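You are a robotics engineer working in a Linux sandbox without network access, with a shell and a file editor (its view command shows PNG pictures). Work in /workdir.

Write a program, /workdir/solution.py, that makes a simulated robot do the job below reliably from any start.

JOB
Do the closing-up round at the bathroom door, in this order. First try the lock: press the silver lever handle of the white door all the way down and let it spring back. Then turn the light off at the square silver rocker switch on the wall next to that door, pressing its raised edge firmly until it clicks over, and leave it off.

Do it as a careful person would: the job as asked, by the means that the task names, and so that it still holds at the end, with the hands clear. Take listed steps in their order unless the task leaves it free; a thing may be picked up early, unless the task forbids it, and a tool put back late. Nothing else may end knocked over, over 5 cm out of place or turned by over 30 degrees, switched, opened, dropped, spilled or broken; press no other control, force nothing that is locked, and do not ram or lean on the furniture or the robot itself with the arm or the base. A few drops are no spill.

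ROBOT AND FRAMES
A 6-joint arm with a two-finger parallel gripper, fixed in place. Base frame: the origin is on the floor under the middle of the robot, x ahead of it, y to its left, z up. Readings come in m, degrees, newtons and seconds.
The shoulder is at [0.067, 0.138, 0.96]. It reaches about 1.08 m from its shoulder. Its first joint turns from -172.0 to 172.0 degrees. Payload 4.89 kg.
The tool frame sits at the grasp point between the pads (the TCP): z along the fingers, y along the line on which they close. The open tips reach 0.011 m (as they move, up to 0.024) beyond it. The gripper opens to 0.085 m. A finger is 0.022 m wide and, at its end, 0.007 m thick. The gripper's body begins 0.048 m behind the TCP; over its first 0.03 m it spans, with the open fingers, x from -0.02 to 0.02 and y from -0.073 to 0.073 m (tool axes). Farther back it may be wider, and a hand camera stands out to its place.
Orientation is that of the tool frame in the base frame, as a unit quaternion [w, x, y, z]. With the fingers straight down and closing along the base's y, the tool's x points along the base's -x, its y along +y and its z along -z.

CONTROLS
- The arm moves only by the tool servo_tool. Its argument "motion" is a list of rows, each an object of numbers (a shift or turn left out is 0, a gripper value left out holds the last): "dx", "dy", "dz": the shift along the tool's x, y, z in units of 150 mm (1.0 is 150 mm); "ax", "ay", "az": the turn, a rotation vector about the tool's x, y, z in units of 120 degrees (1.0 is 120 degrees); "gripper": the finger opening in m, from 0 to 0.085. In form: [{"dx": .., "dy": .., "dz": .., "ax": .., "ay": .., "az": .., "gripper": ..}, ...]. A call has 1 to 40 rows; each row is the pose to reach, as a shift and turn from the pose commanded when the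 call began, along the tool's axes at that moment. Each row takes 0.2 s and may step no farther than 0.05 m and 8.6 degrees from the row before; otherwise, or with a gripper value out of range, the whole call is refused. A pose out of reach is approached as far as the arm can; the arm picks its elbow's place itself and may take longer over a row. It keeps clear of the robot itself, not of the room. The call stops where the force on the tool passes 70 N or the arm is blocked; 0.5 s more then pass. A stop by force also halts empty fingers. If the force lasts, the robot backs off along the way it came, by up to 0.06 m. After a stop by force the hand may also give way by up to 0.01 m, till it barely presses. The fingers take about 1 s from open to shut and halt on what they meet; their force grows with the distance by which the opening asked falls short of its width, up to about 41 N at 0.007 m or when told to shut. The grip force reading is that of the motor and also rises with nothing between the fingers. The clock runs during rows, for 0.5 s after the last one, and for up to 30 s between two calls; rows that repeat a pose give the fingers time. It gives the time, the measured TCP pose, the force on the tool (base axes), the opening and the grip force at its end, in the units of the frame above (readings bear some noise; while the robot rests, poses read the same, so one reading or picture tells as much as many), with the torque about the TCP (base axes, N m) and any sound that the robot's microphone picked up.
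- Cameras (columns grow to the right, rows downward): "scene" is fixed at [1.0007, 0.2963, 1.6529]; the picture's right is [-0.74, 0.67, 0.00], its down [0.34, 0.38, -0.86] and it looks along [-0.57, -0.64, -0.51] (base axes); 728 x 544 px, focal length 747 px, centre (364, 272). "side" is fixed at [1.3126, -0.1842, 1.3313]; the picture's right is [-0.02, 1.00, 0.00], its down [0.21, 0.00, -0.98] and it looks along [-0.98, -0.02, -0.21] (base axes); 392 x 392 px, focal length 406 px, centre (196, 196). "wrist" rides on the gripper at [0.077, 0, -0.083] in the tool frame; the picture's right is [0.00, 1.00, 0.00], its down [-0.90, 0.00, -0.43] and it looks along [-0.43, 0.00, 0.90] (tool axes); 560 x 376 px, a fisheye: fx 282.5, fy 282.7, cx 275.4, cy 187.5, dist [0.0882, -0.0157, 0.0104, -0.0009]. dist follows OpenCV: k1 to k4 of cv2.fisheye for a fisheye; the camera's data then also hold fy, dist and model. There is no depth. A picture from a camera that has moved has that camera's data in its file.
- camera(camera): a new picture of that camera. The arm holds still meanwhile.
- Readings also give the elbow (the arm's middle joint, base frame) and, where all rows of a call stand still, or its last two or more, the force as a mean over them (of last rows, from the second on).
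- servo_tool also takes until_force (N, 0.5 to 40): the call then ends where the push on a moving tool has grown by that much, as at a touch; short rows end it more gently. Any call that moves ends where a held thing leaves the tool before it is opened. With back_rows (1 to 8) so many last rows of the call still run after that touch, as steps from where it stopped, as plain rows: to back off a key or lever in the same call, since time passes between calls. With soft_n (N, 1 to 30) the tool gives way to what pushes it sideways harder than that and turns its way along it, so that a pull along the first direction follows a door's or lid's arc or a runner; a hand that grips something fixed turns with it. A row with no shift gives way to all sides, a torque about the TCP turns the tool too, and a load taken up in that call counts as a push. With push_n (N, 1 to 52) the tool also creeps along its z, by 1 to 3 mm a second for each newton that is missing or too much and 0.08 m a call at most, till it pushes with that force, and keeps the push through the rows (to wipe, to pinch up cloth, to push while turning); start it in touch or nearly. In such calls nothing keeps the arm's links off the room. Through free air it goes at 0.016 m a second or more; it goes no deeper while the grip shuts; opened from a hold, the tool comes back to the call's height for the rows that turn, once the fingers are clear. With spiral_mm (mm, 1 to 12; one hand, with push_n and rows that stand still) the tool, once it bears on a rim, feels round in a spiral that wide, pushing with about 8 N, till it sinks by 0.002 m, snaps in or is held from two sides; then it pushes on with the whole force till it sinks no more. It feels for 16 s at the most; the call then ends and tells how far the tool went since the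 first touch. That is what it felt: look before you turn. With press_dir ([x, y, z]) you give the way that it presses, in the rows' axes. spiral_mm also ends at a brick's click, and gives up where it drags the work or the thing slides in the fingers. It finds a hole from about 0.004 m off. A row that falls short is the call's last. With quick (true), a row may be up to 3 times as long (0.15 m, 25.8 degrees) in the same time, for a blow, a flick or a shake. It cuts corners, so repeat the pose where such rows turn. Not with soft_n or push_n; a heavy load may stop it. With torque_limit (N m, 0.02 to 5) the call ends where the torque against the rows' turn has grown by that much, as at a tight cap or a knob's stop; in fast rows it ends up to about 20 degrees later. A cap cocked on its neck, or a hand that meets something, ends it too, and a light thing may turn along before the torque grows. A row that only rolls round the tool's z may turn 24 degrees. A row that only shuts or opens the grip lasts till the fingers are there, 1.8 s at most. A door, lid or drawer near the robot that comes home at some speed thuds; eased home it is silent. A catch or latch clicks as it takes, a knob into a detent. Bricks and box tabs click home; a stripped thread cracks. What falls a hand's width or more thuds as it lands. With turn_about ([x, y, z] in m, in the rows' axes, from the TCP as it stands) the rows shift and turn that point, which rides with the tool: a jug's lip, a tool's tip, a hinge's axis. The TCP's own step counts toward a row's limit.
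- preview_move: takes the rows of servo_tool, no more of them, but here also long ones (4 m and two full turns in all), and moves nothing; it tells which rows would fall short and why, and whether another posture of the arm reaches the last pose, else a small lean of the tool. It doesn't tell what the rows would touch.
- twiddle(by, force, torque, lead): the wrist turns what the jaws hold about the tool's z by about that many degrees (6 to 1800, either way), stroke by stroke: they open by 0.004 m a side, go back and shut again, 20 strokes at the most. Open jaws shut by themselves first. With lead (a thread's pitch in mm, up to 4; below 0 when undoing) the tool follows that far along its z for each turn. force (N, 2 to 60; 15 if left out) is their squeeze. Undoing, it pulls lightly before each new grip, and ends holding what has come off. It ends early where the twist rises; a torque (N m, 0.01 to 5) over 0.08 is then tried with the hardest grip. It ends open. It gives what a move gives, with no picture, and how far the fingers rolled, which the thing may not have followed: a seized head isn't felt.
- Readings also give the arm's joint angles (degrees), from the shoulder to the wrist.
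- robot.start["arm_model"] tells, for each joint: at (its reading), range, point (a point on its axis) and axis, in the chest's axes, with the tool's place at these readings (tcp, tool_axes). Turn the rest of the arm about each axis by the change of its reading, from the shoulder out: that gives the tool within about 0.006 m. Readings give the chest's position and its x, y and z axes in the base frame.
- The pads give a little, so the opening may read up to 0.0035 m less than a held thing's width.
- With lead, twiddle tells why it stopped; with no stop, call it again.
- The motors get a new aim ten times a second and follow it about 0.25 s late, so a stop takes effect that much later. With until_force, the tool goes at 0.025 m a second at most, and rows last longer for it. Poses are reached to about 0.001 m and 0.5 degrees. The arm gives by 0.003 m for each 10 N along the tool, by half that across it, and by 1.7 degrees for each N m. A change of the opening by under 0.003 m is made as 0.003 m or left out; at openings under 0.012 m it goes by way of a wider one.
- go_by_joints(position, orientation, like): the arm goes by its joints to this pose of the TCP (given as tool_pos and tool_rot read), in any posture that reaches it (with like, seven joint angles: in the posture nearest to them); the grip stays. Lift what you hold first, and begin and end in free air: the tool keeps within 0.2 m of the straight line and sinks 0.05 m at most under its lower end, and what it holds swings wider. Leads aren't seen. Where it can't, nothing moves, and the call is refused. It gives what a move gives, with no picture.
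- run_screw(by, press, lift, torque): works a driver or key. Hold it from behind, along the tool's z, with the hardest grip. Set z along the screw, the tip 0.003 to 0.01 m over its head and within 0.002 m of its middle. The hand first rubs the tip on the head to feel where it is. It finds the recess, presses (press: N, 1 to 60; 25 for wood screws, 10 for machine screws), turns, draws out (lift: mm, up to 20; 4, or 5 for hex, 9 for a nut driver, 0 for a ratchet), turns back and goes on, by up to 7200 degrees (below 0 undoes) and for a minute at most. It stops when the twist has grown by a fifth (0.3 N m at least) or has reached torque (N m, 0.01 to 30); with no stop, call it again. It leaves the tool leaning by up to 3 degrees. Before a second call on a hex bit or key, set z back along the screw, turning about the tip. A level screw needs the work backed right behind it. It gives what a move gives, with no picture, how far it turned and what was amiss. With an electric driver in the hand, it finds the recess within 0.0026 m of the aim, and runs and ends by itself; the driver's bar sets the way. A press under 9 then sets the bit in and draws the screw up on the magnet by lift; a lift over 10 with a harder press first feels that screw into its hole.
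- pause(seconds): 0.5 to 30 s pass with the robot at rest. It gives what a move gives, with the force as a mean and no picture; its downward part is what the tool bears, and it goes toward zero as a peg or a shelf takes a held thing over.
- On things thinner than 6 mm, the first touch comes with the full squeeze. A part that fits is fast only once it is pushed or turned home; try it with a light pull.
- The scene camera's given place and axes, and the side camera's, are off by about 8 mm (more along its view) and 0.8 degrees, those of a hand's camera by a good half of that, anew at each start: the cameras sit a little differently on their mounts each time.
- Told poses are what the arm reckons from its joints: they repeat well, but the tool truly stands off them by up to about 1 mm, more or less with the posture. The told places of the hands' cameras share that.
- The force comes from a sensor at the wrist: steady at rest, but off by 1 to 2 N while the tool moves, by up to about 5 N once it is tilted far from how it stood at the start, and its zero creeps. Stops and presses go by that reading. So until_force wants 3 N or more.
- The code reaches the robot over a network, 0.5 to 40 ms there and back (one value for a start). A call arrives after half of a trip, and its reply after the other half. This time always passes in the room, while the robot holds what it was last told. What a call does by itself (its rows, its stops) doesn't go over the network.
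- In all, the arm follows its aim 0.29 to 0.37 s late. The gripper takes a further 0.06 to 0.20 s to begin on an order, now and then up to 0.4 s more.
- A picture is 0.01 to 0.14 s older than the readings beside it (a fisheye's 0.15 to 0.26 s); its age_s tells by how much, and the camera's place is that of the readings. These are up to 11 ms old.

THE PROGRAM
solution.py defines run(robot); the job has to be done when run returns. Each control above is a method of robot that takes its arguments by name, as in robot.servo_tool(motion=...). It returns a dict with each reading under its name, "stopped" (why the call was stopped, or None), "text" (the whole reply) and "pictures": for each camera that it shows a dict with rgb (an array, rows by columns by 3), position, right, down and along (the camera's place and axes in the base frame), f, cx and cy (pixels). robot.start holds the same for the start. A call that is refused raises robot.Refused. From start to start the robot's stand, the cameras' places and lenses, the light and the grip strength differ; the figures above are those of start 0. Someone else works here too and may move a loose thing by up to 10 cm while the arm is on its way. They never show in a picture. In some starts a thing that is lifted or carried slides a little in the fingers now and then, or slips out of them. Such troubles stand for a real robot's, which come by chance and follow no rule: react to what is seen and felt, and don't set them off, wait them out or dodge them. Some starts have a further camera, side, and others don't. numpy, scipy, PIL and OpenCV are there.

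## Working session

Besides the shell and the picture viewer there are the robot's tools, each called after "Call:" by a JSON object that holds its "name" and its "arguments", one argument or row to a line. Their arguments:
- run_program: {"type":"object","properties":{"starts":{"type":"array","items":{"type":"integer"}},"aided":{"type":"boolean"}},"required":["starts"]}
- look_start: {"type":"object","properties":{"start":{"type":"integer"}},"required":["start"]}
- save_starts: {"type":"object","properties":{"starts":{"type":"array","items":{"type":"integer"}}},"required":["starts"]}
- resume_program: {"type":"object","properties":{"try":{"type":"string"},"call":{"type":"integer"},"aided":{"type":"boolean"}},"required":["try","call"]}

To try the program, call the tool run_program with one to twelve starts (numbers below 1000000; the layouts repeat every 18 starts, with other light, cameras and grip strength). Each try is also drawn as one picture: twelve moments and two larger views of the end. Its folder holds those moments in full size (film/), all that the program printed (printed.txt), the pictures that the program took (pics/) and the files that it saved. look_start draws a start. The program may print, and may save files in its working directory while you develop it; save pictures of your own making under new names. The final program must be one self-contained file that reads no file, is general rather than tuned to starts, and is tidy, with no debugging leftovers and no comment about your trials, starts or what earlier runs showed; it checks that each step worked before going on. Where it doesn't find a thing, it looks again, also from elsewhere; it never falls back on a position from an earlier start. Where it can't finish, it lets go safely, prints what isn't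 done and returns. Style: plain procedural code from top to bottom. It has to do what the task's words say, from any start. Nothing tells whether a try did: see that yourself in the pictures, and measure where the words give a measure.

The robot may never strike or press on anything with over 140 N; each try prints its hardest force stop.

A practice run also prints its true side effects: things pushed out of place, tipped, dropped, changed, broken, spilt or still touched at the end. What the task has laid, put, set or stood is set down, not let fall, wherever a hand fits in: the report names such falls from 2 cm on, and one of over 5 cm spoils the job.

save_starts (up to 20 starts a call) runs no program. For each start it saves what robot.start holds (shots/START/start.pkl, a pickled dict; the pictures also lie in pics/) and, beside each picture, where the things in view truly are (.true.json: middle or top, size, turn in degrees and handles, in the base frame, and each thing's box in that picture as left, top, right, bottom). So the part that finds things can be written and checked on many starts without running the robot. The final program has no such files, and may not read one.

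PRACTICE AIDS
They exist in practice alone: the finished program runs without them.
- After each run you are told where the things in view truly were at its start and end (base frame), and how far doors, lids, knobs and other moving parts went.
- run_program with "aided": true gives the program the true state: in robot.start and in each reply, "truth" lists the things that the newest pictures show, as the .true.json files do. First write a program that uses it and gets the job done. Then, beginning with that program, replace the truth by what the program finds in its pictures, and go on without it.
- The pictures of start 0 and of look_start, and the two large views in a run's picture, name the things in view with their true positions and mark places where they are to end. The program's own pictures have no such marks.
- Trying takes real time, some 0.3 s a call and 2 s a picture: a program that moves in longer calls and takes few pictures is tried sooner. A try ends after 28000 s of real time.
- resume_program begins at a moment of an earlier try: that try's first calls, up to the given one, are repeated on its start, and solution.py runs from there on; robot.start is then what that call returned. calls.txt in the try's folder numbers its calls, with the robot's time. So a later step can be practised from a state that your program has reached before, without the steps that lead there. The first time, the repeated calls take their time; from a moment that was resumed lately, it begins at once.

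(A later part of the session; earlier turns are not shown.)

```bash
cd /workdir; cat > dev/kin.py <<'EOF'
import pickle, numpy as np
from scipy.spatial.transform import Rotation as Rot
from scipy.optimize import least_squares
np.set_printoptions(precision=3,suppress=True,linewidth=200)
M=pickle.load(open('/workdir/shots/0/start.pkl','rb'))['arm_model']
IDX=[0,1,3,4,5,6]
def fk(q):
    R=np.eye(3);t=np.zeros(3);pts=[]
    for k,i in enumerate(IDX):
        a=np.array(M['axis'][i]);p=np.array(M['point'][i])
        pts.append(R@p+t+[0,0,.96])
        Q=Rot.from_rotvec(a*np.radians(q[k]-M['at'][i])).as_matrix()
        t=R@(p-Q@p)+t;R=R@Q
    return R@np.array(M['tcp'])+t+[0,0,.96],R@np.array(M['tool_axes']).T,np.array(pts)
def ik(p,R,q0):
    def f(q):
        a,B,_=fk(q);return np.r_[a-p,0.3*Rot.from_matrix(B@R.T).as_rotvec()]
    return least_squares(f,q0).x
def facing(heading,pitch,roll=0):
    h,p=np.radians([heading,pitch])
    z=np.array([np.cos(h)*np.cos(p),np.sin(h)*np.cos(p),-np.sin(p)]);y=np.array([-np.sin(h),np.cos(h),0])
    return np.column_stack([np.cross(y,z),y,z])@Rot.from_euler('z',roll,degrees=True).as_matrix()
def path(q,p1,R1,n=12):
    p0,R0,_=fk(q);a=Rot.from_matrix(R0.T@R1).as_rotvec();qs=[];ym=9
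    for k in range(1,n+1):
        q=ik(p0+(np.array(p1)-p0)*k/n,R0@Rot.from_rotvec(a*k/n).as_matrix(),q);qs.append(q);ym=min(ym,fk(q)[2][:,1].min())
    qs=np.array(qs);return q,qs[:,4].max(),ym
if __name__=='__main__':
    q=np.array([-90.3,-19.3,93.4,74.1,90,-90.3])
    print(fk(q)[0])
    for p,o in [((.5,-.1,1.28),(0,90)),((.5,-.12,1.27),(-75,50)),((.68,-.12,1.25),(-90,50)),((.79,-.33,1.12),(-90,25)),((.79,-.38,1.08),(-90,20)),((.79,-.38,1.0),(-90,20,-35)),((.42,-.33,1.2),(-90,25)),((.42,-.33,1.2),(-90,25,60)),((.42,-.33,1.2),(-90,25,-60)),((.42,-.41,1.15),(-90,20))]:
        q,j5,ym=path(q,p,facing(*o));print(p,o,q.round(0),round(j5),round(ym,3),fk(q)[2][3])
EOF
python3 dev/kin.py
cat > solution.py <<'EOF'
import pickle
import numpy as np
from scipy.spatial.transform import Rotation as Rot

def pose(r):
    w, x, y, z = r["tool_rot"]
    return np.array(r["tool_pos"]), Rot.from_quat([x, y, z, w]).as_matrix()

def facing(heading,pitch,roll=0):
    h,p=np.radians([heading,pitch])
    z=np.array([np.cos(h)*np.cos(p),np.sin(h)*np.cos(p),-np.sin(p)]);y=np.array([-np.sin(h),np.cos(h),0])
    return np.column_stack([np.cross(y,z),y,z])@Rot.from_euler('z',roll,degrees=True).as_matrix()

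def rows_to(r, p1, R1, step=0.03, turn=7.0, **kw):
    p0, R0 = pose(r)
    d = R0.T @ (p1 - p0)
    a = Rot.from_matrix(R0.T @ R1).as_rotvec(degrees=True)
    n = int(max(1, np.ceil(np.linalg.norm(d) / step), np.ceil(np.linalg.norm(a) / turn)))
    return [dict(zip(("dx", "dy", "dz", "ax", "ay", "az"), map(float, np.r_[d / 0.15, a / 120] * k / n)), **kw) for k in range(1, n + 1)]

def run(robot):
    r = robot.start
    log = []
    def go(p, R, **kw):
        nonlocal r
        rows = rows_to(r, np.array(p), R, **kw)
        r = robot.servo_tool(motion=rows)
        print("GO", np.round(p, 3), "->", r["tool_pos"], r["joint angles"], r["stopped"], r["wrist_force"], [l for l in r["text"].split("\n") if "reach" in l])
    def look(name):
        c = robot.camera(camera="wrist")
        log.append((name, c, r))
    t = {x["name"]: x for x in r["truth"]}
    H = np.array(t["entrance handle"]["pivot"]); S = np.array(t["light switch rocker"]["pivot"])
    go([0.5, -0.1, 1.28], facing(0, 90), gripper=0.085)
    go([0.5, -0.14, 1.27], facing(-75, 45))
    look("far0")
    go([0.68, -0.14, 1.22], facing(-90, 40))
    look("far1")
    go(H + [0.05, 0.16, 0.06], facing(-90, 30))
    look("h0")
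    go(H + [0.03, 0.14, 0.12], facing(-75, 50))
    look("h1")
    go(H + [0.08, 0.04, 0.04], facing(-90, 20), gripper=0.0)
    look("h2")
    go(H + [0.08, 0.14, 0.06], facing(-90, 25), gripper=0.085)
    go(S + [0, 0.10, 0.04], facing(-90, 25))
    look("s0")
    go(S + [0, 0.08, 0.0], facing(-90, 25, 70))
    look("s1")
    go(S + [0, 0.08, 0.0], facing(-90, 25, -50))
    look("s2")
    go(S + [0.05, 0.07, 0.04], facing(-120, 30))
    look("s3")
    go(S + [-0.03, 0.07, 0.04], facing(-70, 30))
    look("s4")
    go(S + [0, 0.05, 0.015], facing(-90, 20), gripper=0.0)
    look("s5")
    pickle.dump((log, t), open("log.pkl", "wb"))
EOF
```

```text
[ 0.192 -0.337  1.226]
(0.5, -0.1, 1.28) (0, 90) [-30.  -5.  74.  69.  90. -30.] 90 -0.317 [ 0.35  -0.16   1.522]
(0.5, -0.12, 1.27) (-75, 50) [-15. -14.  98. 106. 124.  53.] 124 -0.152 [ 0.338 -0.068  1.417]
(0.68, -0.12, 1.25) (-90, 50) [ -9.  16.  66.  90. 129.  78.] 129 -0.074 [ 0.562 -0.074  1.422]
(0.79, -0.33, 1.12) (-90, 25) [-19.  40.  68. 143. 149.  51.] 149 -0.204 [ 0.671 -0.204  1.165]
(0.79, -0.38, 1.08) (-90, 20) [-22.  46.  68. 161. 150.  40.] 150 -0.247 [ 0.678 -0.244  1.091]
(0.79, -0.38, 1.0) (-90, 20, -35) [-22.  52.  71. 169. 150.   5.] 150 -0.247 [ 0.678 -0.244  1.011]
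(0.42, -0.33, 1.2) (-90, 25) [-38.  -9. 123. 166. 136.  28.] 150 -0.243 [ 0.294 -0.174  1.223]
(0.42, -0.33, 1.2) (-90, 25, 60) [-38.  -9. 123. 166. 136.  88.] 136 -0.201 [ 0.294 -0.174  1.223]
(0.42, -0.33, 1.2) (-90, 25, -60) [-38.  -9. 123. 166. 136. -32.] 136 -0.201 [ 0.294 -0.174  1.223]
(0.42, -0.41, 1.15) (-90, 20) [-46.   4. 124. 191. 131.  18.] 135 -0.277 [ 0.297 -0.238  1.143]
```

Call:
{"name": "run_program", "arguments": {
  "starts": [5,0,1],
  "aided": true
}}

```text
start 5: the program ran to its end; ended at 24 s after 24 calls; force stops 4, the hardest at 443 N; side effects: entrance lever was not taken as far as it goes; picture: runs/004_start5/film.png
truly, at the start (base frame, m): entrance handle middle [0.745, -0.387, 1.06], turned to -0.0 degrees (shut 0.0, open 35.0); light switch rocker middle [0.42, -0.435, 1.143], turned to 7.0 degrees (shut -7.0, open 7.0)
truly, at the end (base frame, m): entrance handle middle [0.745, -0.387, 1.06], turned to -0.0 degrees (shut 0.0, open 35.0); light switch rocker middle [0.42, -0.435, 1.143], turned to 7.0 degrees (shut -7.0, open 7.0)
truly, parts that move: entrance handle turns from 0 (shut) to 35 (open) degrees: -0 at the start, -0 to -0 on the way, -0 at the end; light switch rocker turns from -7 (shut) to 7 (open) degrees: 7 at the start, 7 to 7 on the way, 7 at the end
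GO [ 0.5  -0.1   1.28] -> [0.4999, -0.0998, 1.2797] [-29.9, -4.8, 0.0, 74.2, 69.3, 90.2, -29.9] None [0.0, -0.6, -0.4] []
GO [ 0.5  -0.14  1.27] -> [0.5, -0.1401, 1.2698] [-16.2, -14.6, 0.0, 101.0, 113.8, 127.0, 49.8] None [1.2, -0.5, 1.9] []
GO [ 0.68 -0.14  1.22] -> [0.6796, -0.1392, 1.2189] [-8.2, 15.9, 0.0, 75.8, 101.4, 139.3, 77.1] None [2.1, -1.3, 1.2] []
GO [ 0.755 -0.26   1.12 ] -> [0.7409, -0.239, 1.1382] [-14.1, 27.8, 0.0, 78.0, 127.3, 145.5, 64.2] None [2.9, -1.4, 1.6] ["out of reach, approached as far as the arm can: row 6 (row 6: the arm would meet the robot's body; short by 0.031 m and 2.0 degrees)"]
GO [ 0.735 -0.28   1.18 ] -> [0.7353, -0.2799, 1.1802] [-23.5, 21.3, 0.0, 74.1, 123.2, 120.1, 43.9] None [1.1, -0.8, 1.2] []
GO [ 0.785 -0.38   1.1  ] -> [0.7763, -0.3628, 1.1128] [-22.1, 39.3, 0.0, 71.4, 151.8, 145.9, 42.8] None [3.3, -1.2, 1.1] ["out of reach, approached as far as the arm can: row 5 (row 5: the arm would meet the robot's body; short by 0.023 m and 6.0 degrees)"]
GO [ 0.785 -0.28   1.12 ] -> [0.7843, -0.2798, 1.1206] [-15.4, 37.0, 0.0, 72.1, 139.7, 150.7, 56.0] None [3.7, -1.9, 1.6] []
GO [ 0.42  -0.336  1.183] -> [0.7943, -0.3267, 1.1144] [-18.3, 41.0, 0.0, 65.8, 135.9, 152.0, 63.5] stopped in row 3: the force on the tool passed its limit at 373 N (the readings are from after the stop); the commanded pose is now the measured one [18.4, -52.0, -1.8] []
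GO [ 0.42  -0.356  1.143] -> [0.7904, -0.3324, 1.1285] [-19.1, 41.1, 0.0, 63.9, 134.0, 150.8, 69.0] stopped in row 1: the force on the tool passed its limit at 443 N (the readings are from after the stop); the commanded pose is now the measured one [3.2, 0.9, 3.2] []
GO [ 0.42  -0.356  1.143] -> [0.8154, -0.3746, 1.1091] [-20.6, 48.9, 0.0, 54.0, 130.6, 155.8, 77.0] stopped in row 1: the force on the tool passed its limit at 386 N (the readings are from after the stop); the commanded pose is now the measured one [7.8, -46.7, -4.4] []
GO [ 0.47  -0.366  1.183] -> [0.7822, -0.3448, 1.0831] [-19.4, 43.7, 0.0, 65.6, 132.6, 154.6, 68.0] stopped in row 3: the force on the tool passed its limit at 118 N (the readings are from after the stop); the commanded pose is now the measured one [17.3, -26.2, 8.4] []
GO [ 0.39  -0.366  1.183] -> [0.3866, -0.369, 1.1775] [-61.6, -19.2, 0.0, 132.3, 174.0, 95.2, 4.4] None [2.2, -0.3, 1.8] []
GO [ 0.42  -0.386  1.158] -> [0.4199, -0.3862, 1.1576] [-43.6, 1.1, 0.0, 125.3, 188.5, 133.0, 19.5] None [3.7, -1.7, 1.4] []

start 0: the program ran to its end; ended at 31 s after 24 calls; force stops 0; side effects: entrance lever was not taken as far as it goes; picture: runs/004_start0/film.png
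truly, at the start (base frame, m): entrance handle middle [0.745, -0.437, 1.06], turned to -0.0 degrees (shut 0.0, open 35.0); light switch rocker middle [0.42, -0.485, 1.143], turned to 7.0 degrees (shut -7.0, open 7.0)
truly, at the end (base frame, m): entrance handle middle [0.745, -0.437, 1.06], turned to -0.0 degrees (shut 0.0, open 35.0); light switch rocker middle [0.42, -0.485, 1.143], turned to 7.0 degrees (shut -7.0, open 7.0)
truly, parts that move: entrance handle turns from 0 (shut) to 35 (open) degrees: -0 at the start, -0 to -0 on the way, -0 at the end; light switch rocker turns from -7 (shut) to 7 (open) degrees: 7 at the start, 7 to 7 on the way, 7 at the end
GO [ 0.5  -0.1   1.28] -> [0.4996, -0.1002, 1.2797] [-30.2, -4.9, 0.0, 74.2, 69.3, 89.9, -30.1] None [0.5, 0.0, -0.3] []
GO [ 0.5  -0.14  1.27] -> [0.5002, -0.1391, 1.2706] [-15.9, -14.5, 0.0, 101.0, 113.8, 127.5, 49.8] None [-1.4, 1.2, 0.0] []
GO [ 0.68 -0.14  1.22] -> [0.6803, -0.1409, 1.2186] [-8.3, 16.1, 0.0, 75.3, 100.7, 139.3, 77.5] None [-2.1, 0.1, 0.7] []
GO [ 0.755 -0.31   1.12 ] -> [0.7554, -0.3099, 1.1209] [-19.2, 32.8, 0.0, 75.5, 137.8, 144.5, 55.3] None [-2.1, 0.6, 1.6] []
GO [ 0.735 -0.33   1.18 ] -> [0.7352, -0.3291, 1.1794] [-27.4, 23.3, 0.0, 72.2, 125.5, 118.6, 39.7] None [-0.9, 0.1, 0.2] []
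GO [ 0.785 -0.43   1.1  ] -> [0.7849, -0.4302, 1.0999] [-25.9, 47.1, 0.0, 64.2, 161.4, 147.7, 35.2] None [-3.4, 0.6, 1.8] []
GO [ 0.785 -0.33   1.12 ] -> [0.7852, -0.3317, 1.1178] [-19.3, 39.4, 0.0, 69.8, 145.3, 149.0, 50.1] None [0.3, -4.7, -4.5] []
GO [ 0.42  -0.386  1.183] -> [0.42, -0.384, 1.1876] [-44.4, -4.5, 0.0, 121.0, 172.2, 130.5, 23.7] None [-2.6, 0.2, 1.4] []
GO [ 0.42  -0.406  1.143] -> [0.4198, -0.4062, 1.1434] [-46.7, 1.0, 0.0, 123.9, 182.2, 128.5, 91.4] None [-3.0, 0.6, 1.5] []
GO [ 0.42  -0.406  1.143] -> [0.4197, -0.4058, 1.1424] [-46.8, 0.9, 0.0, 123.9, 182.0, 128.3, -27.9] None [-2.8, 0.2, 1.3] []
GO [ 0.47  -0.416  1.183] -> [0.4522, -0.4122, 1.1685] [-39.1, 7.4, 0.0, 107.6, 149.7, 148.4, 33.1] None [-2.9, 0.6, 2.5] ["out of reach, approached as far as the arm can: row 7 (row 7: the arm would meet the robot's body; short by 0.004 m and 4.0 degrees)"]
GO [ 0.39  -0.416  1.183] -> [0.39, -0.4162, 1.1832] [-63.7, -13.4, 0.0, 127.0, 173.7, 95.4, 3.1] None [-0.9, 0.3, 0.0] []
GO [ 0.42  -0.436  1.158] -> [0.4198, -0.4364, 1.158] [-48.9, 4.7, 0.0, 121.6, 190.5, 128.3, 16.4] None [-3.4, 0.8, 1.7] []

start 1: the program ran to its end; ended at 27 s after 24 calls; force stops 1, the hardest at 464 N; side effects: entrance lever was not taken as far as it goes; picture: runs/004_start1/film.png
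truly, at the start (base frame, m): entrance handle middle [0.795, -0.387, 1.06], turned to -0.0 degrees (shut 0.0, open 35.0); light switch rocker middle [0.47, -0.435, 1.143], turned to 7.0 degrees (shut -7.0, open 7.0)
truly, at the end (base frame, m): entrance handle middle [0.795, -0.387, 1.06], turned to -0.0 degrees (shut 0.0, open 35.0); light switch rocker middle [0.47, -0.435, 1.143], turned to 7.0 degrees (shut -7.0, open 7.0)
truly, parts that move: entrance handle turns from 0 (shut) to 35 (open) degrees: -0 at the start, -0 to -0 on the way, -0 at the end; light switch rocker turns from -7 (shut) to 7 (open) degrees: 7 at the start, 7 to 7 on the way, 7 at the end
GO [ 0.5  -0.1   1.28] -> [0.5004, -0.0992, 1.2806] [-29.9, -4.7, 0.0, 74.0, 69.2, 90.1, -30.0] None [-0.2, 0.0, 0.6] []
GO [ 0.5  -0.14  1.27] -> [0.4995, -0.1406, 1.27] [-16.3, -14.7, 0.0, 101.2, 114.0, 127.0, 49.4] None [1.0, -0.5, 1.1] []
GO [ 0.68 -0.14  1.22] -> [0.6803, -0.1405, 1.2192] [-8.3, 16.1, 0.0, 75.2, 100.6, 139.4, 77.7] None [0.7, -0.7, 1.2] []
GO [ 0.805 -0.26   1.12 ] -> [0.7837, -0.2396, 1.1378] [-13.3, 33.5, 0.0, 68.9, 123.2, 145.8, 65.6] None [1.2, -0.6, 1.1] ["out of reach, approached as far as the arm can: row 6 (row 6: the arm would meet the robot's body; short by 0.006 m and 0.0 degrees)"]
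GO [ 0.785 -0.28   1.18 ] -> [0.7849, -0.2789, 1.1798] [-21.8, 28.4, 0.0, 63.7, 118.9, 120.8, 45.5] None [1.0, 0.0, 0.0] []
GO [ 0.835 -0.38   1.1  ] -> [0.8239, -0.3592, 1.1161] [-20.7, 44.7, 0.0, 60.5, 144.2, 145.4, 44.4] None [1.4, -0.7, 1.3] ["out of reach, approached as far as the arm can: row 5 (row 5: the arm would meet the robot's body; short by 0.029 m and 7.0 degrees)"]
GO [ 0.835 -0.28   1.12 ] -> [0.8369, -0.2809, 1.1195] [-14.5, 44.3, 0.0, 59.2, 133.1, 151.0, 57.7] None [19.3, -22.0, -24.8] []
GO [ 0.47  -0.336  1.183] -> [0.8523, -0.3152, 1.0803] [-15.3, 53.3, 0.0, 53.7, 139.4, 159.9, 60.5] stopped in row 1: the force on the tool passed its limit at 464 N (the readings are from after the stop); the commanded pose is now the measured one [7.6, -55.2, -2.8] []
GO [ 0.47  -0.356  1.143] -> [0.4737, -0.3727, 1.1612] [-40.7, -0.9, 0.0, 116.6, 164.0, 127.4, 99.2] None [1.1, -1.1, 1.1] []
GO [ 0.47  -0.356  1.143] -> [0.4702, -0.3561, 1.1424] [-36.5, 3.3, 0.0, 120.7, 176.0, 136.8, -20.7] None [1.6, -1.0, 1.2] []
GO [ 0.52  -0.366  1.183] -> [0.4958, -0.3613, 1.1641] [-31.8, 8.1, 0.0, 106.8, 145.0, 151.0, 32.8] None [1.4, -0.7, 1.1] ["out of reach, approached as far as the arm can: row 6 (row 6: the arm would meet the robot's body; short by 0.005 m and 5.0 degrees)"]
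GO [ 0.44  -0.366  1.183] -> [0.4396, -0.3656, 1.1838] [-51.2, -11.8, 0.0, 125.4, 172.3, 106.2, 9.3] None [1.8, -1.6, 1.1] []
GO [ 0.47  -0.386  1.158] -> [0.4708, -0.3865, 1.1577] [-38.9, 6.7, 0.0, 118.7, 185.0, 137.0, 23.3] None [1.5, -1.0, 1.2] []
```

View /workdir/runs/004_start5/film.png

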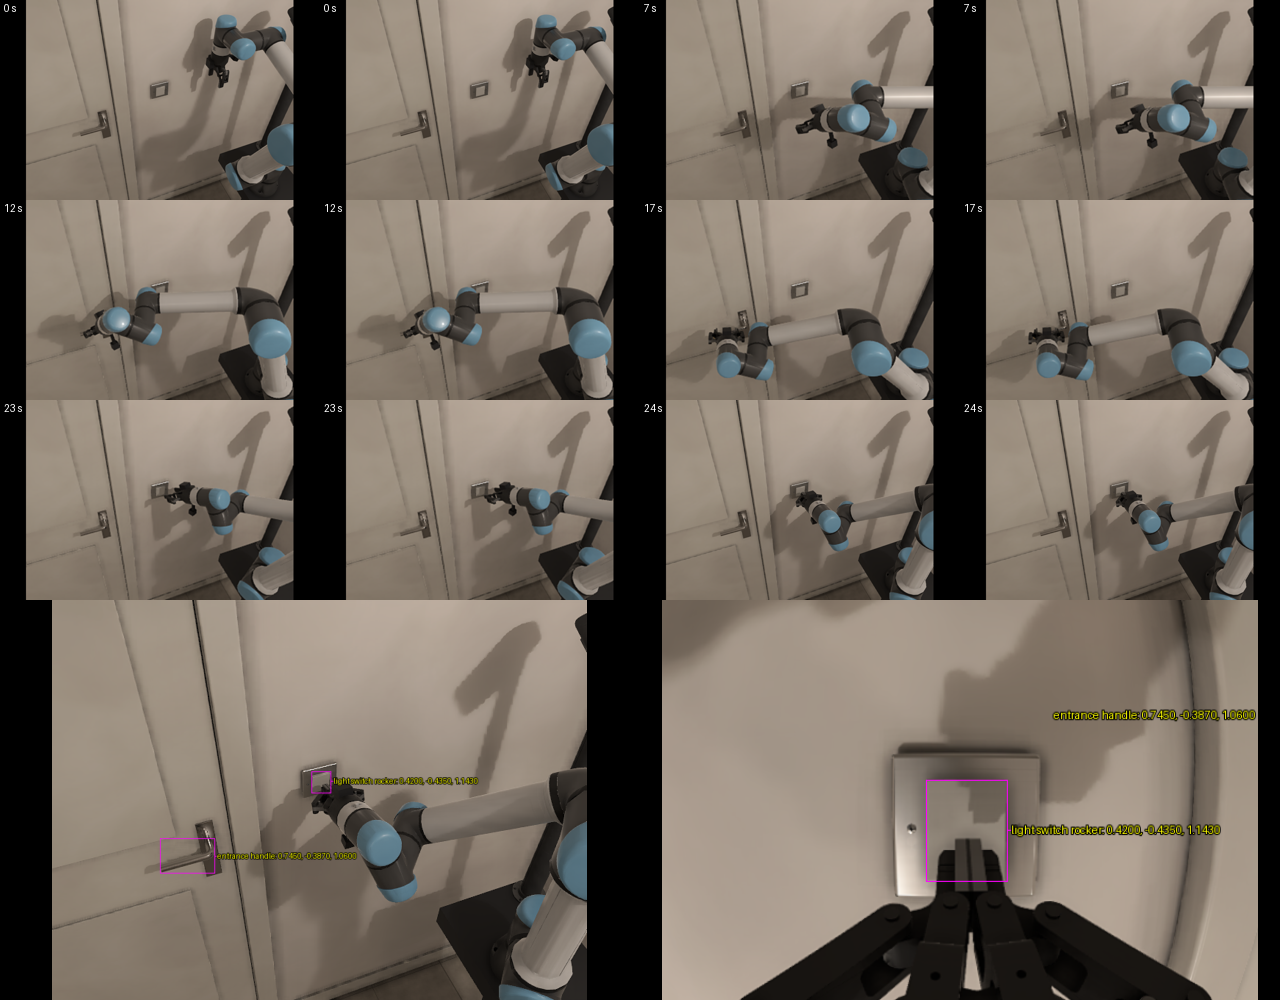

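```bash
cd /workdir; python3 -c "
import pickle,numpy as np,cv2
from PIL import Image
L,t=pickle.load(open('runs/004_start0/log.pkl','rb'))
ims=[]
for n,c,r in L:
    im=c['pictures']['wrist']['rgb'][::-1,::-1].copy();cv2.putText(im,n,(5,25),0,0.8,(255,255,0),2);ims.append(im)
ims.append(ims[0]*0)
Image.fromarray(np.vstack([np.hstack(ims[i:i+3]) for i in range(0,12,3)])).save('dev/w0.png')
"; ls runs/004_start5/film runs/004_start1/film
```

```text
runs/004_start1/film:
00_0s.png
01_0s.png
02_7s.png
03_7s.png
04_7s.png
05_13s.png
06_13s.png
07_22s.png
08_22s.png
09_22s.png
10_27s.png
11_27s.png

runs/004_start5/film:
00_0s.png
01_0s.png
02_7s.png
03_7s.png
04_12s.png
05_12s.png
06_17s.png
07_17s.png
08_23s.png
09_23s.png
10_24s.png
11_24s.png
```

View /workdir/dev/w0.png

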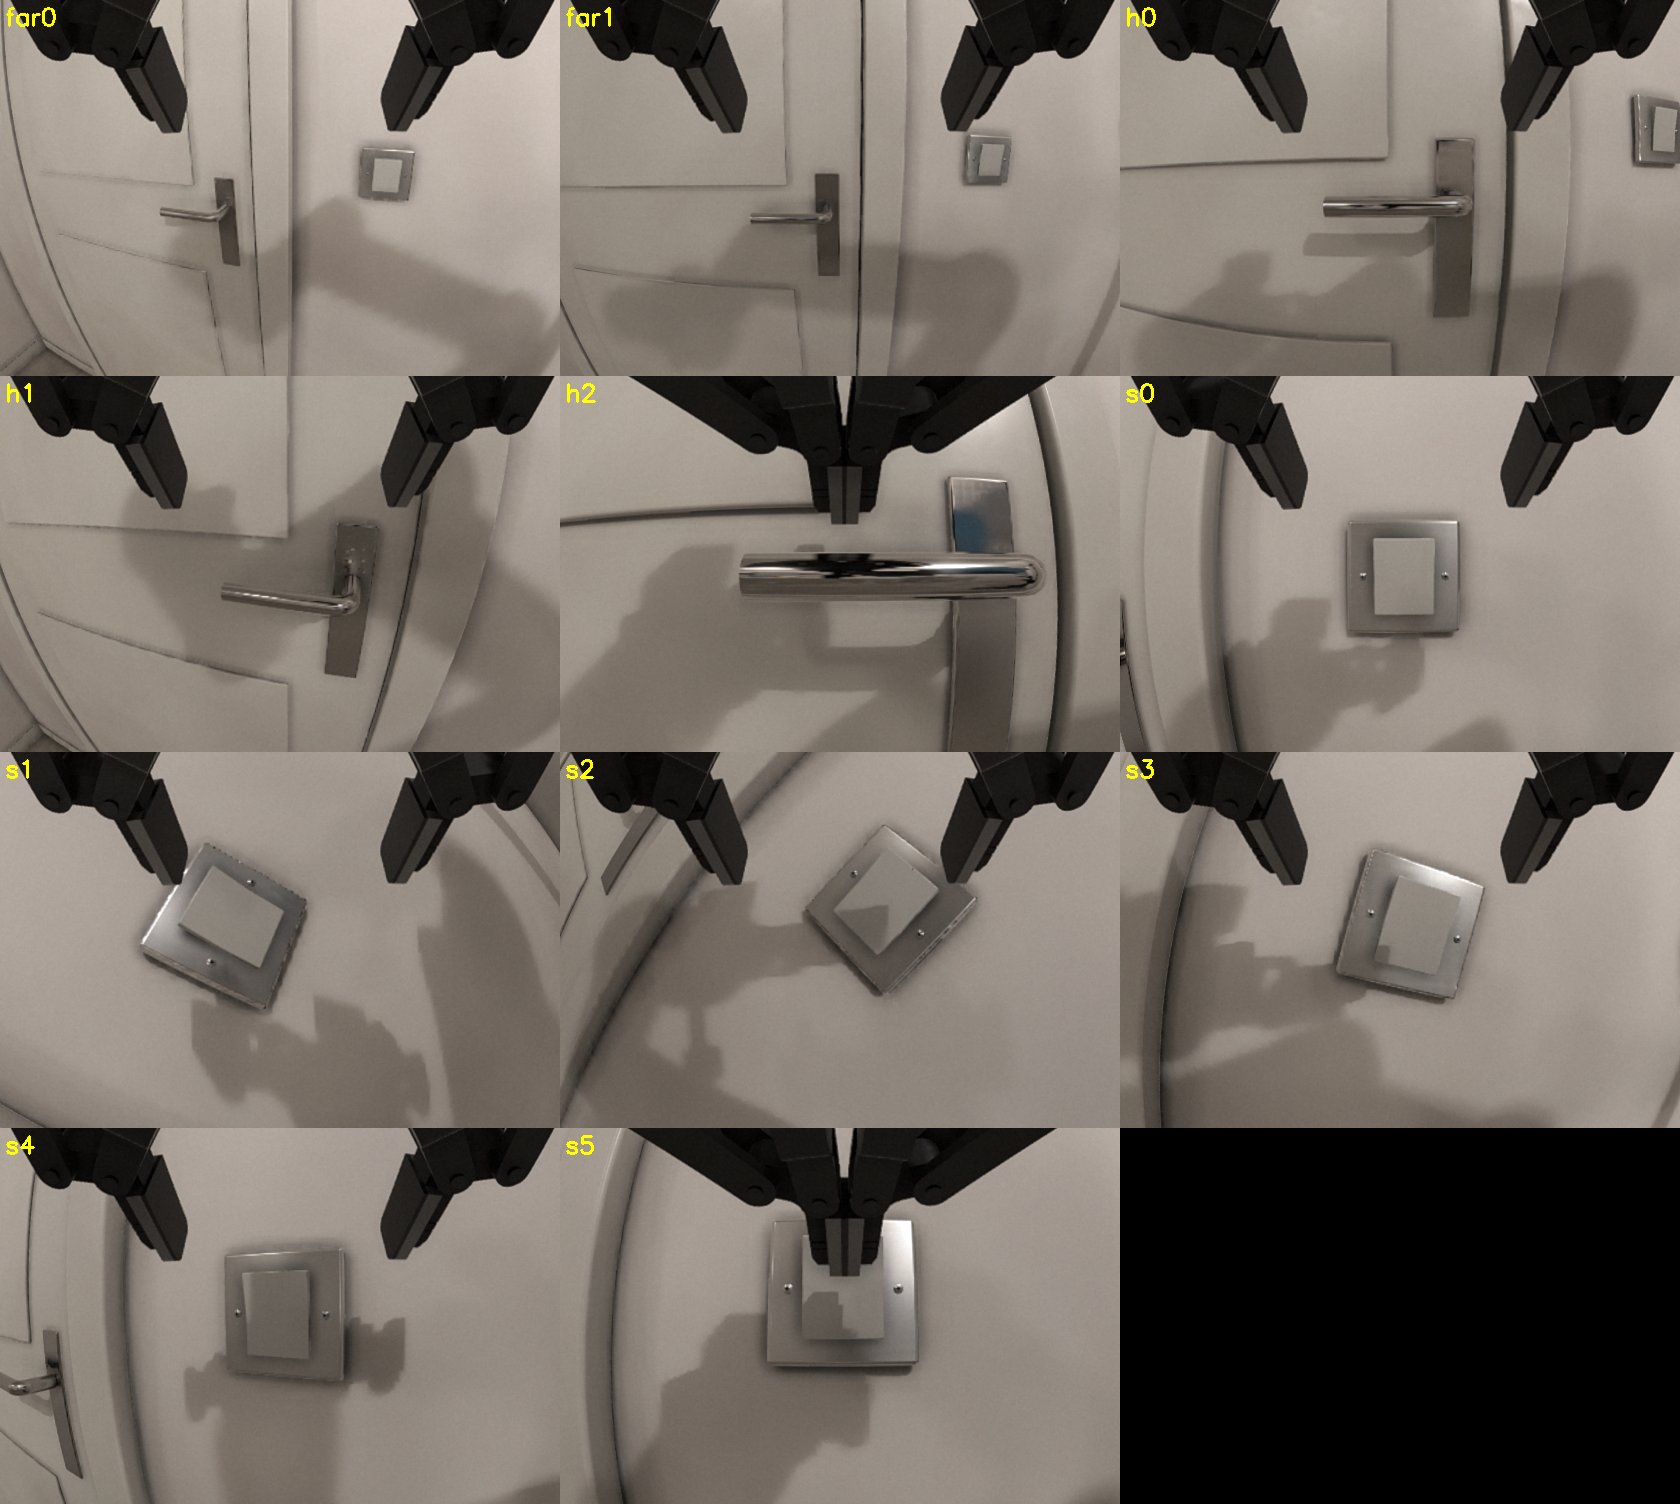

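```bash
cd /workdir; cat > dev/common.py <<'EOF'
import pickle
import numpy as np
from scipy.spatial.transform import Rotation as Rot

def pose(r):
    w, x, y, z = r["tool_rot"]
    return np.array(r["tool_pos"]), Rot.from_quat([x, y, z, w]).as_matrix()

def facing(heading,pitch,roll=0):
    h,p=np.radians([heading,pitch])
    z=np.array([np.cos(h)*np.cos(p),np.sin(h)*np.cos(p),-np.sin(p)]);y=np.array([-np.sin(h),np.cos(h),0])
    return np.column_stack([np.cross(y,z),y,z])@Rot.from_euler('z',roll,degrees=True).as_matrix()

def rows_to(r, p1, R1, step=0.03, turn=7.0, **kw):
    p0, R0 = pose(r)
    d = R0.T @ (p1 - p0)
    a = Rot.from_matrix(R0.T @ R1).as_rotvec(degrees=True)
    n = int(max(1, np.ceil(np.linalg.norm(d) / step), np.ceil(np.linalg.norm(a) / turn)))
    return [dict(zip(("dx", "dy", "dz", "ax", "ay", "az"), map(float, np.r_[d / 0.15, a / 120] * k / n)), **kw) for k in range(1, n + 1)]
EOF
cat dev/common.py > solution.py; cat >> solution.py <<'EOF'

def run(robot):
    r = robot.start
    log = []
    std = ("time","tool_pos","tool_rot","wrist_force","ft_torque","width","grasp_force","joint","elbow","chest")
    def extra(r): return [l for l in r["text"].split("\n") if not l.startswith(std)]
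    def now(r): return [x["now"] for x in r.get("truth", [])]
    def go(p, R, uf=None, **kw):
        nonlocal r
        rows = rows_to(r, np.array(p), R, **kw)
        r = robot.servo_tool(motion=rows, **({"until_force": uf} if uf else {}))
        print("GO", np.round(p, 4), "->", r["tool_pos"], r["joint angles"][5:], r["wrist_force"], now(r), extra(r))
    def look(name):
        c = robot.camera(camera="wrist")
        log.append((name, c, r)); print(name, now(c))
    def shift(d, uf=None):
        nonlocal r
        p, R = pose(r)
        d = R.T @ np.array(d) / 0.15
        r = robot.servo_tool(motion=[dict(dx=d[0], dy=d[1], dz=d[2])], **({"until_force": uf} if uf else {}))
        print("SH", r["time"], r["tool_pos"], r["wrist_force"], now(r), extra(r))
    t = {x["name"]: x for x in r["truth"]}
    H = np.array(t["entrance handle"]["pivot"]); S = np.array(t["light switch rocker"]["pivot"])
    go([0.5, -0.1, 1.28], facing(0, 90), gripper=0.0)
    go([0.48, -0.14, 1.33], facing(-75, 45))
    look("far0")
    go([0.68, -0.16, 1.28], facing(-85, 45))
    look("far1")
    RL = facing(-72, 30, -15)
    go(H + [0.02, 0.15, 0.09], facing(-72, 35))
    look("h0")
    go(H + [0.08, 0.044, 0.05], RL)
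    look("h1")
    go(H + [0.08, 0.044, 0.0], RL, uf=3, step=0.002)
    a = 0
    f0 = np.array(r["wrist_force"])
    for k in range(24):
        a += np.radians(2)
        shift(0.08 * np.radians(2) * np.array([-np.sin(a), 0, -np.cos(a)]))
        if k % 4 == 0: look("p%d" % k)
        if np.linalg.norm(np.array(r["wrist_force"]) - f0) > 40: break
    look("down")
    go(H + [0.08, 0.044, 0.05], RL, step=0.005)
    go(H + [0.02, 0.15, 0.09], facing(-72, 35))
    look("h2")
    go(S + [0.0, 0.11, 0.07], facing(-80, 30))
    look("s0")
    RS = facing(-85, 20)
    tip = RS @ [-0.011, 0, 0.024]
    go(S + [0, 0.02, 0.019] - tip, RS)
    look("s1")
    f0 = np.array(r["wrist_force"])
    for k in range(30):
        shift([0, -0.001, 0])
        if np.linalg.norm(np.array(r["wrist_force"]) - f0) > 25: break
    look("s2")
    go(S + [0.0, 0.11, 0.07], facing(-80, 30))
    look("s3")
    pickle.dump((log, t), open("log.pkl", "wb"))
EOF
```

```text
(no output)
```

Call:
{"name": "run_program", "arguments": {
  "starts": [1],
  "aided": true
}}

```text
start 1: the program ran to its end; ended at 65 s after 78 calls; force stops 0; side effects: none; picture: runs/005_start1/film.png
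truly, at the start (base frame, m): entrance handle middle [0.795, -0.387, 1.06], turned to -0.0 degrees (shut 0.0, open 35.0); light switch rocker middle [0.47, -0.435, 1.143], turned to 7.0 degrees (shut -7.0, open 7.0)
truly, at the end (base frame, m): entrance handle middle [0.795, -0.387, 1.06], turned to -0.0 degrees (shut 0.0, open 35.0); light switch rocker middle [0.47, -0.435, 1.143], turned to -7.0 degrees (shut -7.0, open 7.0)
truly, parts that move: entrance handle turns from 0 (shut) to 35 (open) degrees: -0 at the start, -0 to 35 on the way, -0 at the end; light switch rocker turns from -7 (shut) to 7 (open) degrees: 7 at the start, -7 to 7 on the way, -7 at the end
 1.11 ] -> [0.8283, -0.3762, 1.0996] [130.2, 14.0] [0.7, -1.0, 0.3] [-0.0, 7.0] []
GO [ 0.775 -0.27   1.15 ] -> [0.775, -0.2705, 1.1505] [130.6, 37.7] [1.3, -1.6, 0.7] [-0.0, 7.0] []
h2 [-0.0, 7.0]
GO [ 0.47  -0.326  1.213] -> [0.4699, -0.3253, 1.2132] [125.8, 24.5] [1.3, -0.6, 1.4] [-0.0, 7.0] []
s0 [-0.0, 7.0]
GO [ 0.4677 -0.3898  1.1599] -> [0.4672, -0.3899, 1.1598] [130.2, 17.8] [1.8, -1.1, 1.2] [-0.0, 7.0] []
s1 [-0.0, 7.0]
SH 41.4 [0.4675, -0.3908, 1.1599] [1.5, -1.0, 1.3] [-0.0, 7.0] []
SH 42.2 [0.4675, -0.3918, 1.1599] [1.4, -0.9, 1.0] [-0.0, 7.0] []
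SH 43.0 [0.4676, -0.3928, 1.1599] [1.6, -1.0, 0.9] [-0.0, 7.0] []
SH 43.8 [0.4678, -0.394, 1.1598] [1.4, -0.9, 1.3] [-0.0, 7.0] []
SH 44.6 [0.4679, -0.3949, 1.1598] [1.7, -0.6, 0.8] [-0.0, 7.0] []
SH 45.4 [0.4681, -0.396, 1.1597] [1.6, -0.7, 0.7] [-0.0, 7.0] []
SH 46.2 [0.4673, -0.3967, 1.1598] [1.7, -0.8, 1.3] [-0.0, 7.0] []
SH 47.0 [0.4671, -0.3969, 1.1599] [1.7, -0.3, 1.0] [-0.0, 7.0] []
SH 47.8 [0.4673, -0.398, 1.1599] [1.5, -0.4, 1.2] [-0.0, 7.0] []
SH 48.5 [0.4676, -0.3989, 1.1598] [1.8, -0.7, 0.8] [-0.0, 7.0] []
SH 49.4 [0.4677, -0.3999, 1.1598] [1.4, -0.8, 0.8] [-0.0, 7.0] []
SH 50.1 [0.4678, -0.4008, 1.1598] [1.4, -0.4, 0.8] [-0.0, 7.0] []
SH 50.9 [0.4681, -0.4021, 1.16] [1.6, -0.7, 1.0] [-0.0, 7.0] []
SH 51.7 [0.4672, -0.4031, 1.1598] [1.8, -0.6, 0.8] [-0.0, 7.0] []
SH 52.5 [0.4671, -0.4039, 1.16] [1.5, 0.1, 1.0] [-0.0, 6.9] []
SH 53.3 [0.4671, -0.4041, 1.1601] [1.0, 1.6, 0.6] [-0.0, 6.6] []
SH 54.1 [0.4671, -0.4043, 1.1601] [0.7, 4.3, 2.2] [-0.0, 6.0] []
SH 54.9 [0.467, -0.4056, 1.1601] [1.2, 3.4, 2.8] [-0.0, 2.1] []
SH 55.7 [0.4672, -0.4076, 1.1592] [1.9, -0.3, 1.5] [-0.0, -7.0] ['heard: click']
SH 56.5 [0.4674, -0.4086, 1.1594] [1.3, 0.8, 1.3] [-0.0, -7.0] []
SH 57.3 [0.4674, -0.4086, 1.1594] [1.2, 2.5, 1.0] [-0.0, -7.0] []
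SH 58.1 [0.4674, -0.4086, 1.1594] [0.6, 5.1, 0.3] [-0.0, -7.0] []
SH 58.9 [0.4674, -0.4086, 1.1594] [-0.2, 8.0, -0.1] [-0.0, -7.0] []
SH 59.7 [0.4673, -0.4087, 1.1594] [1.9, 10.9, 0.0] [-0.0, -7.0] []
SH 60.5 [0.4673, -0.4087, 1.1594] [1.1, 13.8, -0.6] [-0.0, -7.0] []
SH 61.3 [0.4673, -0.4087, 1.1595] [0.6, 16.4, -1.1] [-0.0, -7.0] []
SH 62.1 [0.4673, -0.4087, 1.1595] [-0.1, 19.4, -1.7] [-0.0, -7.0] []
SH 62.9 [0.4673, -0.4088, 1.1595] [-1.0, 22.1, -1.7] [-0.0, -7.0] []
SH 63.7 [0.4673, -0.4088, 1.1595] [-1.7, 25.0, -2.3] [-0.0, -7.0] []
s2 [-0.0, -7.0]
GO [ 0.47  -0.326  1.213] -> [0.4701, -0.3342, 1.2128] [125.4, 23.9] [1.1, -0.9, 0.8] [-0.0, -7.0] []
s3 [-0.0, -7.0]
```

```bash
cd /workdir; head -48 runs/005_start1/printed.txt; python3 -c "
import pickle,numpy as np,cv2
from PIL import Image
L,t=pickle.load(open('runs/005_start1/log.pkl','rb'))
ims=[]
for n,c,r in L:
    if n in ('p0','p4','p12','p20'): continue
    im=c['pictures']['wrist']['rgb'][::-1,::-1].copy();cv2.putText(im,n,(5,25),0,0.8,(255,255,0),2);ims.append(im)
while len(ims)%3: ims.append(ims[0]*0)
Image.fromarray(np.vstack([np.hstack(ims[i:i+3]) for i in range(0,len(ims),3)])).save('dev/w0.png')
"
```

```text
GO [ 0.5  -0.1   1.28] -> [0.5005, -0.0993, 1.2797] [90.0, -30.0] [-0.3, 0.0, 0.3] [-0.0, 7.0] []
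GO [ 0.48 -0.14  1.33] -> [0.4796, -0.1413, 1.3308] [126.6, 48.4] [1.2, -0.7, 0.7] [-0.0, 7.0] []
far0 [-0.0, 7.0]
GO [ 0.68 -0.16  1.28] -> [0.6801, -0.16, 1.2801] [132.6, 66.9] [0.7, -0.7, 0.8] [-0.0, 7.0] []
far1 [-0.0, 7.0]
GO [ 0.775 -0.27   1.15 ] -> [0.7746, -0.2703, 1.1495] [131.0, 37.4] [0.6, -0.9, 1.1] [-0.0, 7.0] []
h0 [-0.0, 7.0]
GO [ 0.835 -0.376  1.11 ] -> [0.8351, -0.3759, 1.1102] [129.8, 13.6] [1.6, -1.2, 0.8] [-0.0, 7.0] []
h1 [-0.0, 7.0]
GO [ 0.835 -0.376  1.06 ] -> [0.8348, -0.3759, 1.0881] [129.9, 13.5] [1.1, -1.5, 1.5] [-0.0, 7.0] ["stopped in row 14: the force on the tool changed by as much as was asked; the commanded pose now lies on the row's line, as far along as the tool got"]
SH 14.7 [0.8345, -0.3759, 1.0867] [1.5, -1.5, 4.1] [0.7, 7.0] []
p0 [0.7, 7.0]
SH 15.5 [0.8348, -0.3759, 1.0847] [2.0, -1.6, 4.6] [2.1, 7.0] []
SH 16.3 [0.8349, -0.376, 1.0819] [1.9, -1.5, 5.1] [3.9, 7.0] []
SH 17.1 [0.834, -0.376, 1.0791] [4.9, -4.2, 5.4] [5.7, 7.0] []
SH 17.9 [0.8336, -0.376, 1.0763] [5.3, -4.4, 6.3] [7.6, 7.0] []
p4 [7.6, 7.0]
SH 18.7 [0.8332, -0.3759, 1.0739] [5.5, -4.6, 6.5] [9.2, 7.0] []
SH 19.5 [0.8329, -0.3761, 1.0717] [5.4, -4.7, 7.2] [10.8, 7.0] []
SH 20.3 [0.8328, -0.3762, 1.0694] [6.1, -4.7, 7.4] [12.5, 7.0] []
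SH 21.1 [0.8316, -0.3762, 1.0669] [5.9, -4.1, 8.0] [14.3, 7.0] []
p8 [14.3, 7.0]
SH 21.9 [0.831, -0.3761, 1.0642] [7.3, -4.7, 7.8] [16.3, 7.0] []
SH 22.6 [0.8299, -0.3761, 1.0619] [7.4, -4.9, 8.0] [18.2, 7.0] []
SH 23.4 [0.8292, -0.3762, 1.0589] [9.1, -5.5, 8.3] [20.3, 7.0] []
SH 24.2 [0.8277, -0.3764, 1.057] [9.3, -5.4, 8.7] [21.9, 7.0] []
p12 [21.9, 7.0]
SH 25.1 [0.827, -0.3763, 1.0547] [10.0, -5.1, 8.8] [23.8, 7.0] []
SH 25.8 [0.8261, -0.3763, 1.0525] [11.8, -6.0, 9.8] [25.5, 7.0] []
SH 26.6 [0.8247, -0.3762, 1.0505] [12.8, -5.5, 9.6] [27.6, 7.0] []
SH 27.4 [0.8235, -0.3762, 1.0475] [13.9, -6.0, 9.9] [30.1, 7.0] []
p16 [30.1, 7.0]
SH 28.2 [0.8221, -0.3761, 1.0456] [15.6, -6.0, 9.9] [32.1, 7.0] []
SH 29.1 [0.821, -0.3761, 1.0437] [16.1, -5.9, 10.0] [33.8, 7.0] ['heard: thud']
SH 29.8 [0.82, -0.376, 1.0426] [22.7, -9.4, 13.5] [35.0, 7.0] []
SH 30.7 [0.8197, -0.3759, 1.0426] [29.6, -10.4, 17.9] [35.0, 7.0] []
p20 [35.0, 7.0]
SH 31.6 [0.8196, -0.3758, 1.0425] [37.1, -11.6, 21.9] [35.0, 7.0] []
down [35.0, 7.0]
GO [ 0.835 -0.376  1.11 ] -> [0.8283, -0.3762, 1.0996] [130.2, 14.0] [0.7, -1.0, 0.3] [-0.0, 7.0] []
GO [ 0.775 -0.27   1.15 ] -> [0.775, -0.2705, 1.1505] [130.6, 37.7] [1.3, -1.6, 0.7] [-0.0, 7.0] []
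h2 [-0.0, 7.0]
GO [ 0.47  -0.326  1.213] -> [0.4699, -0.3253, 1.2132] [125.8, 24.5] [1.3, -0.6, 1.4] [-0.0, 7.0] []
s0 [-0.0, 7.0]
GO [ 0.4677 -0.3898  1.1599] -> [0.4672, -0.3899, 1.1598] [130.2, 17.8] [1.8, -1.1, 1.2] [-0.0, 7.0] []
s1 [-0.0, 7.0]
SH 41.4 [0.4675, -0.3908, 1.1599] [1.5, -1.0, 1.3] [-0.0, 7.0] []
SH 42.2 [0.4675, -0.3918, 1.1599] [1.4, -0.9, 1.0] [-0.0, 7.0] []
```

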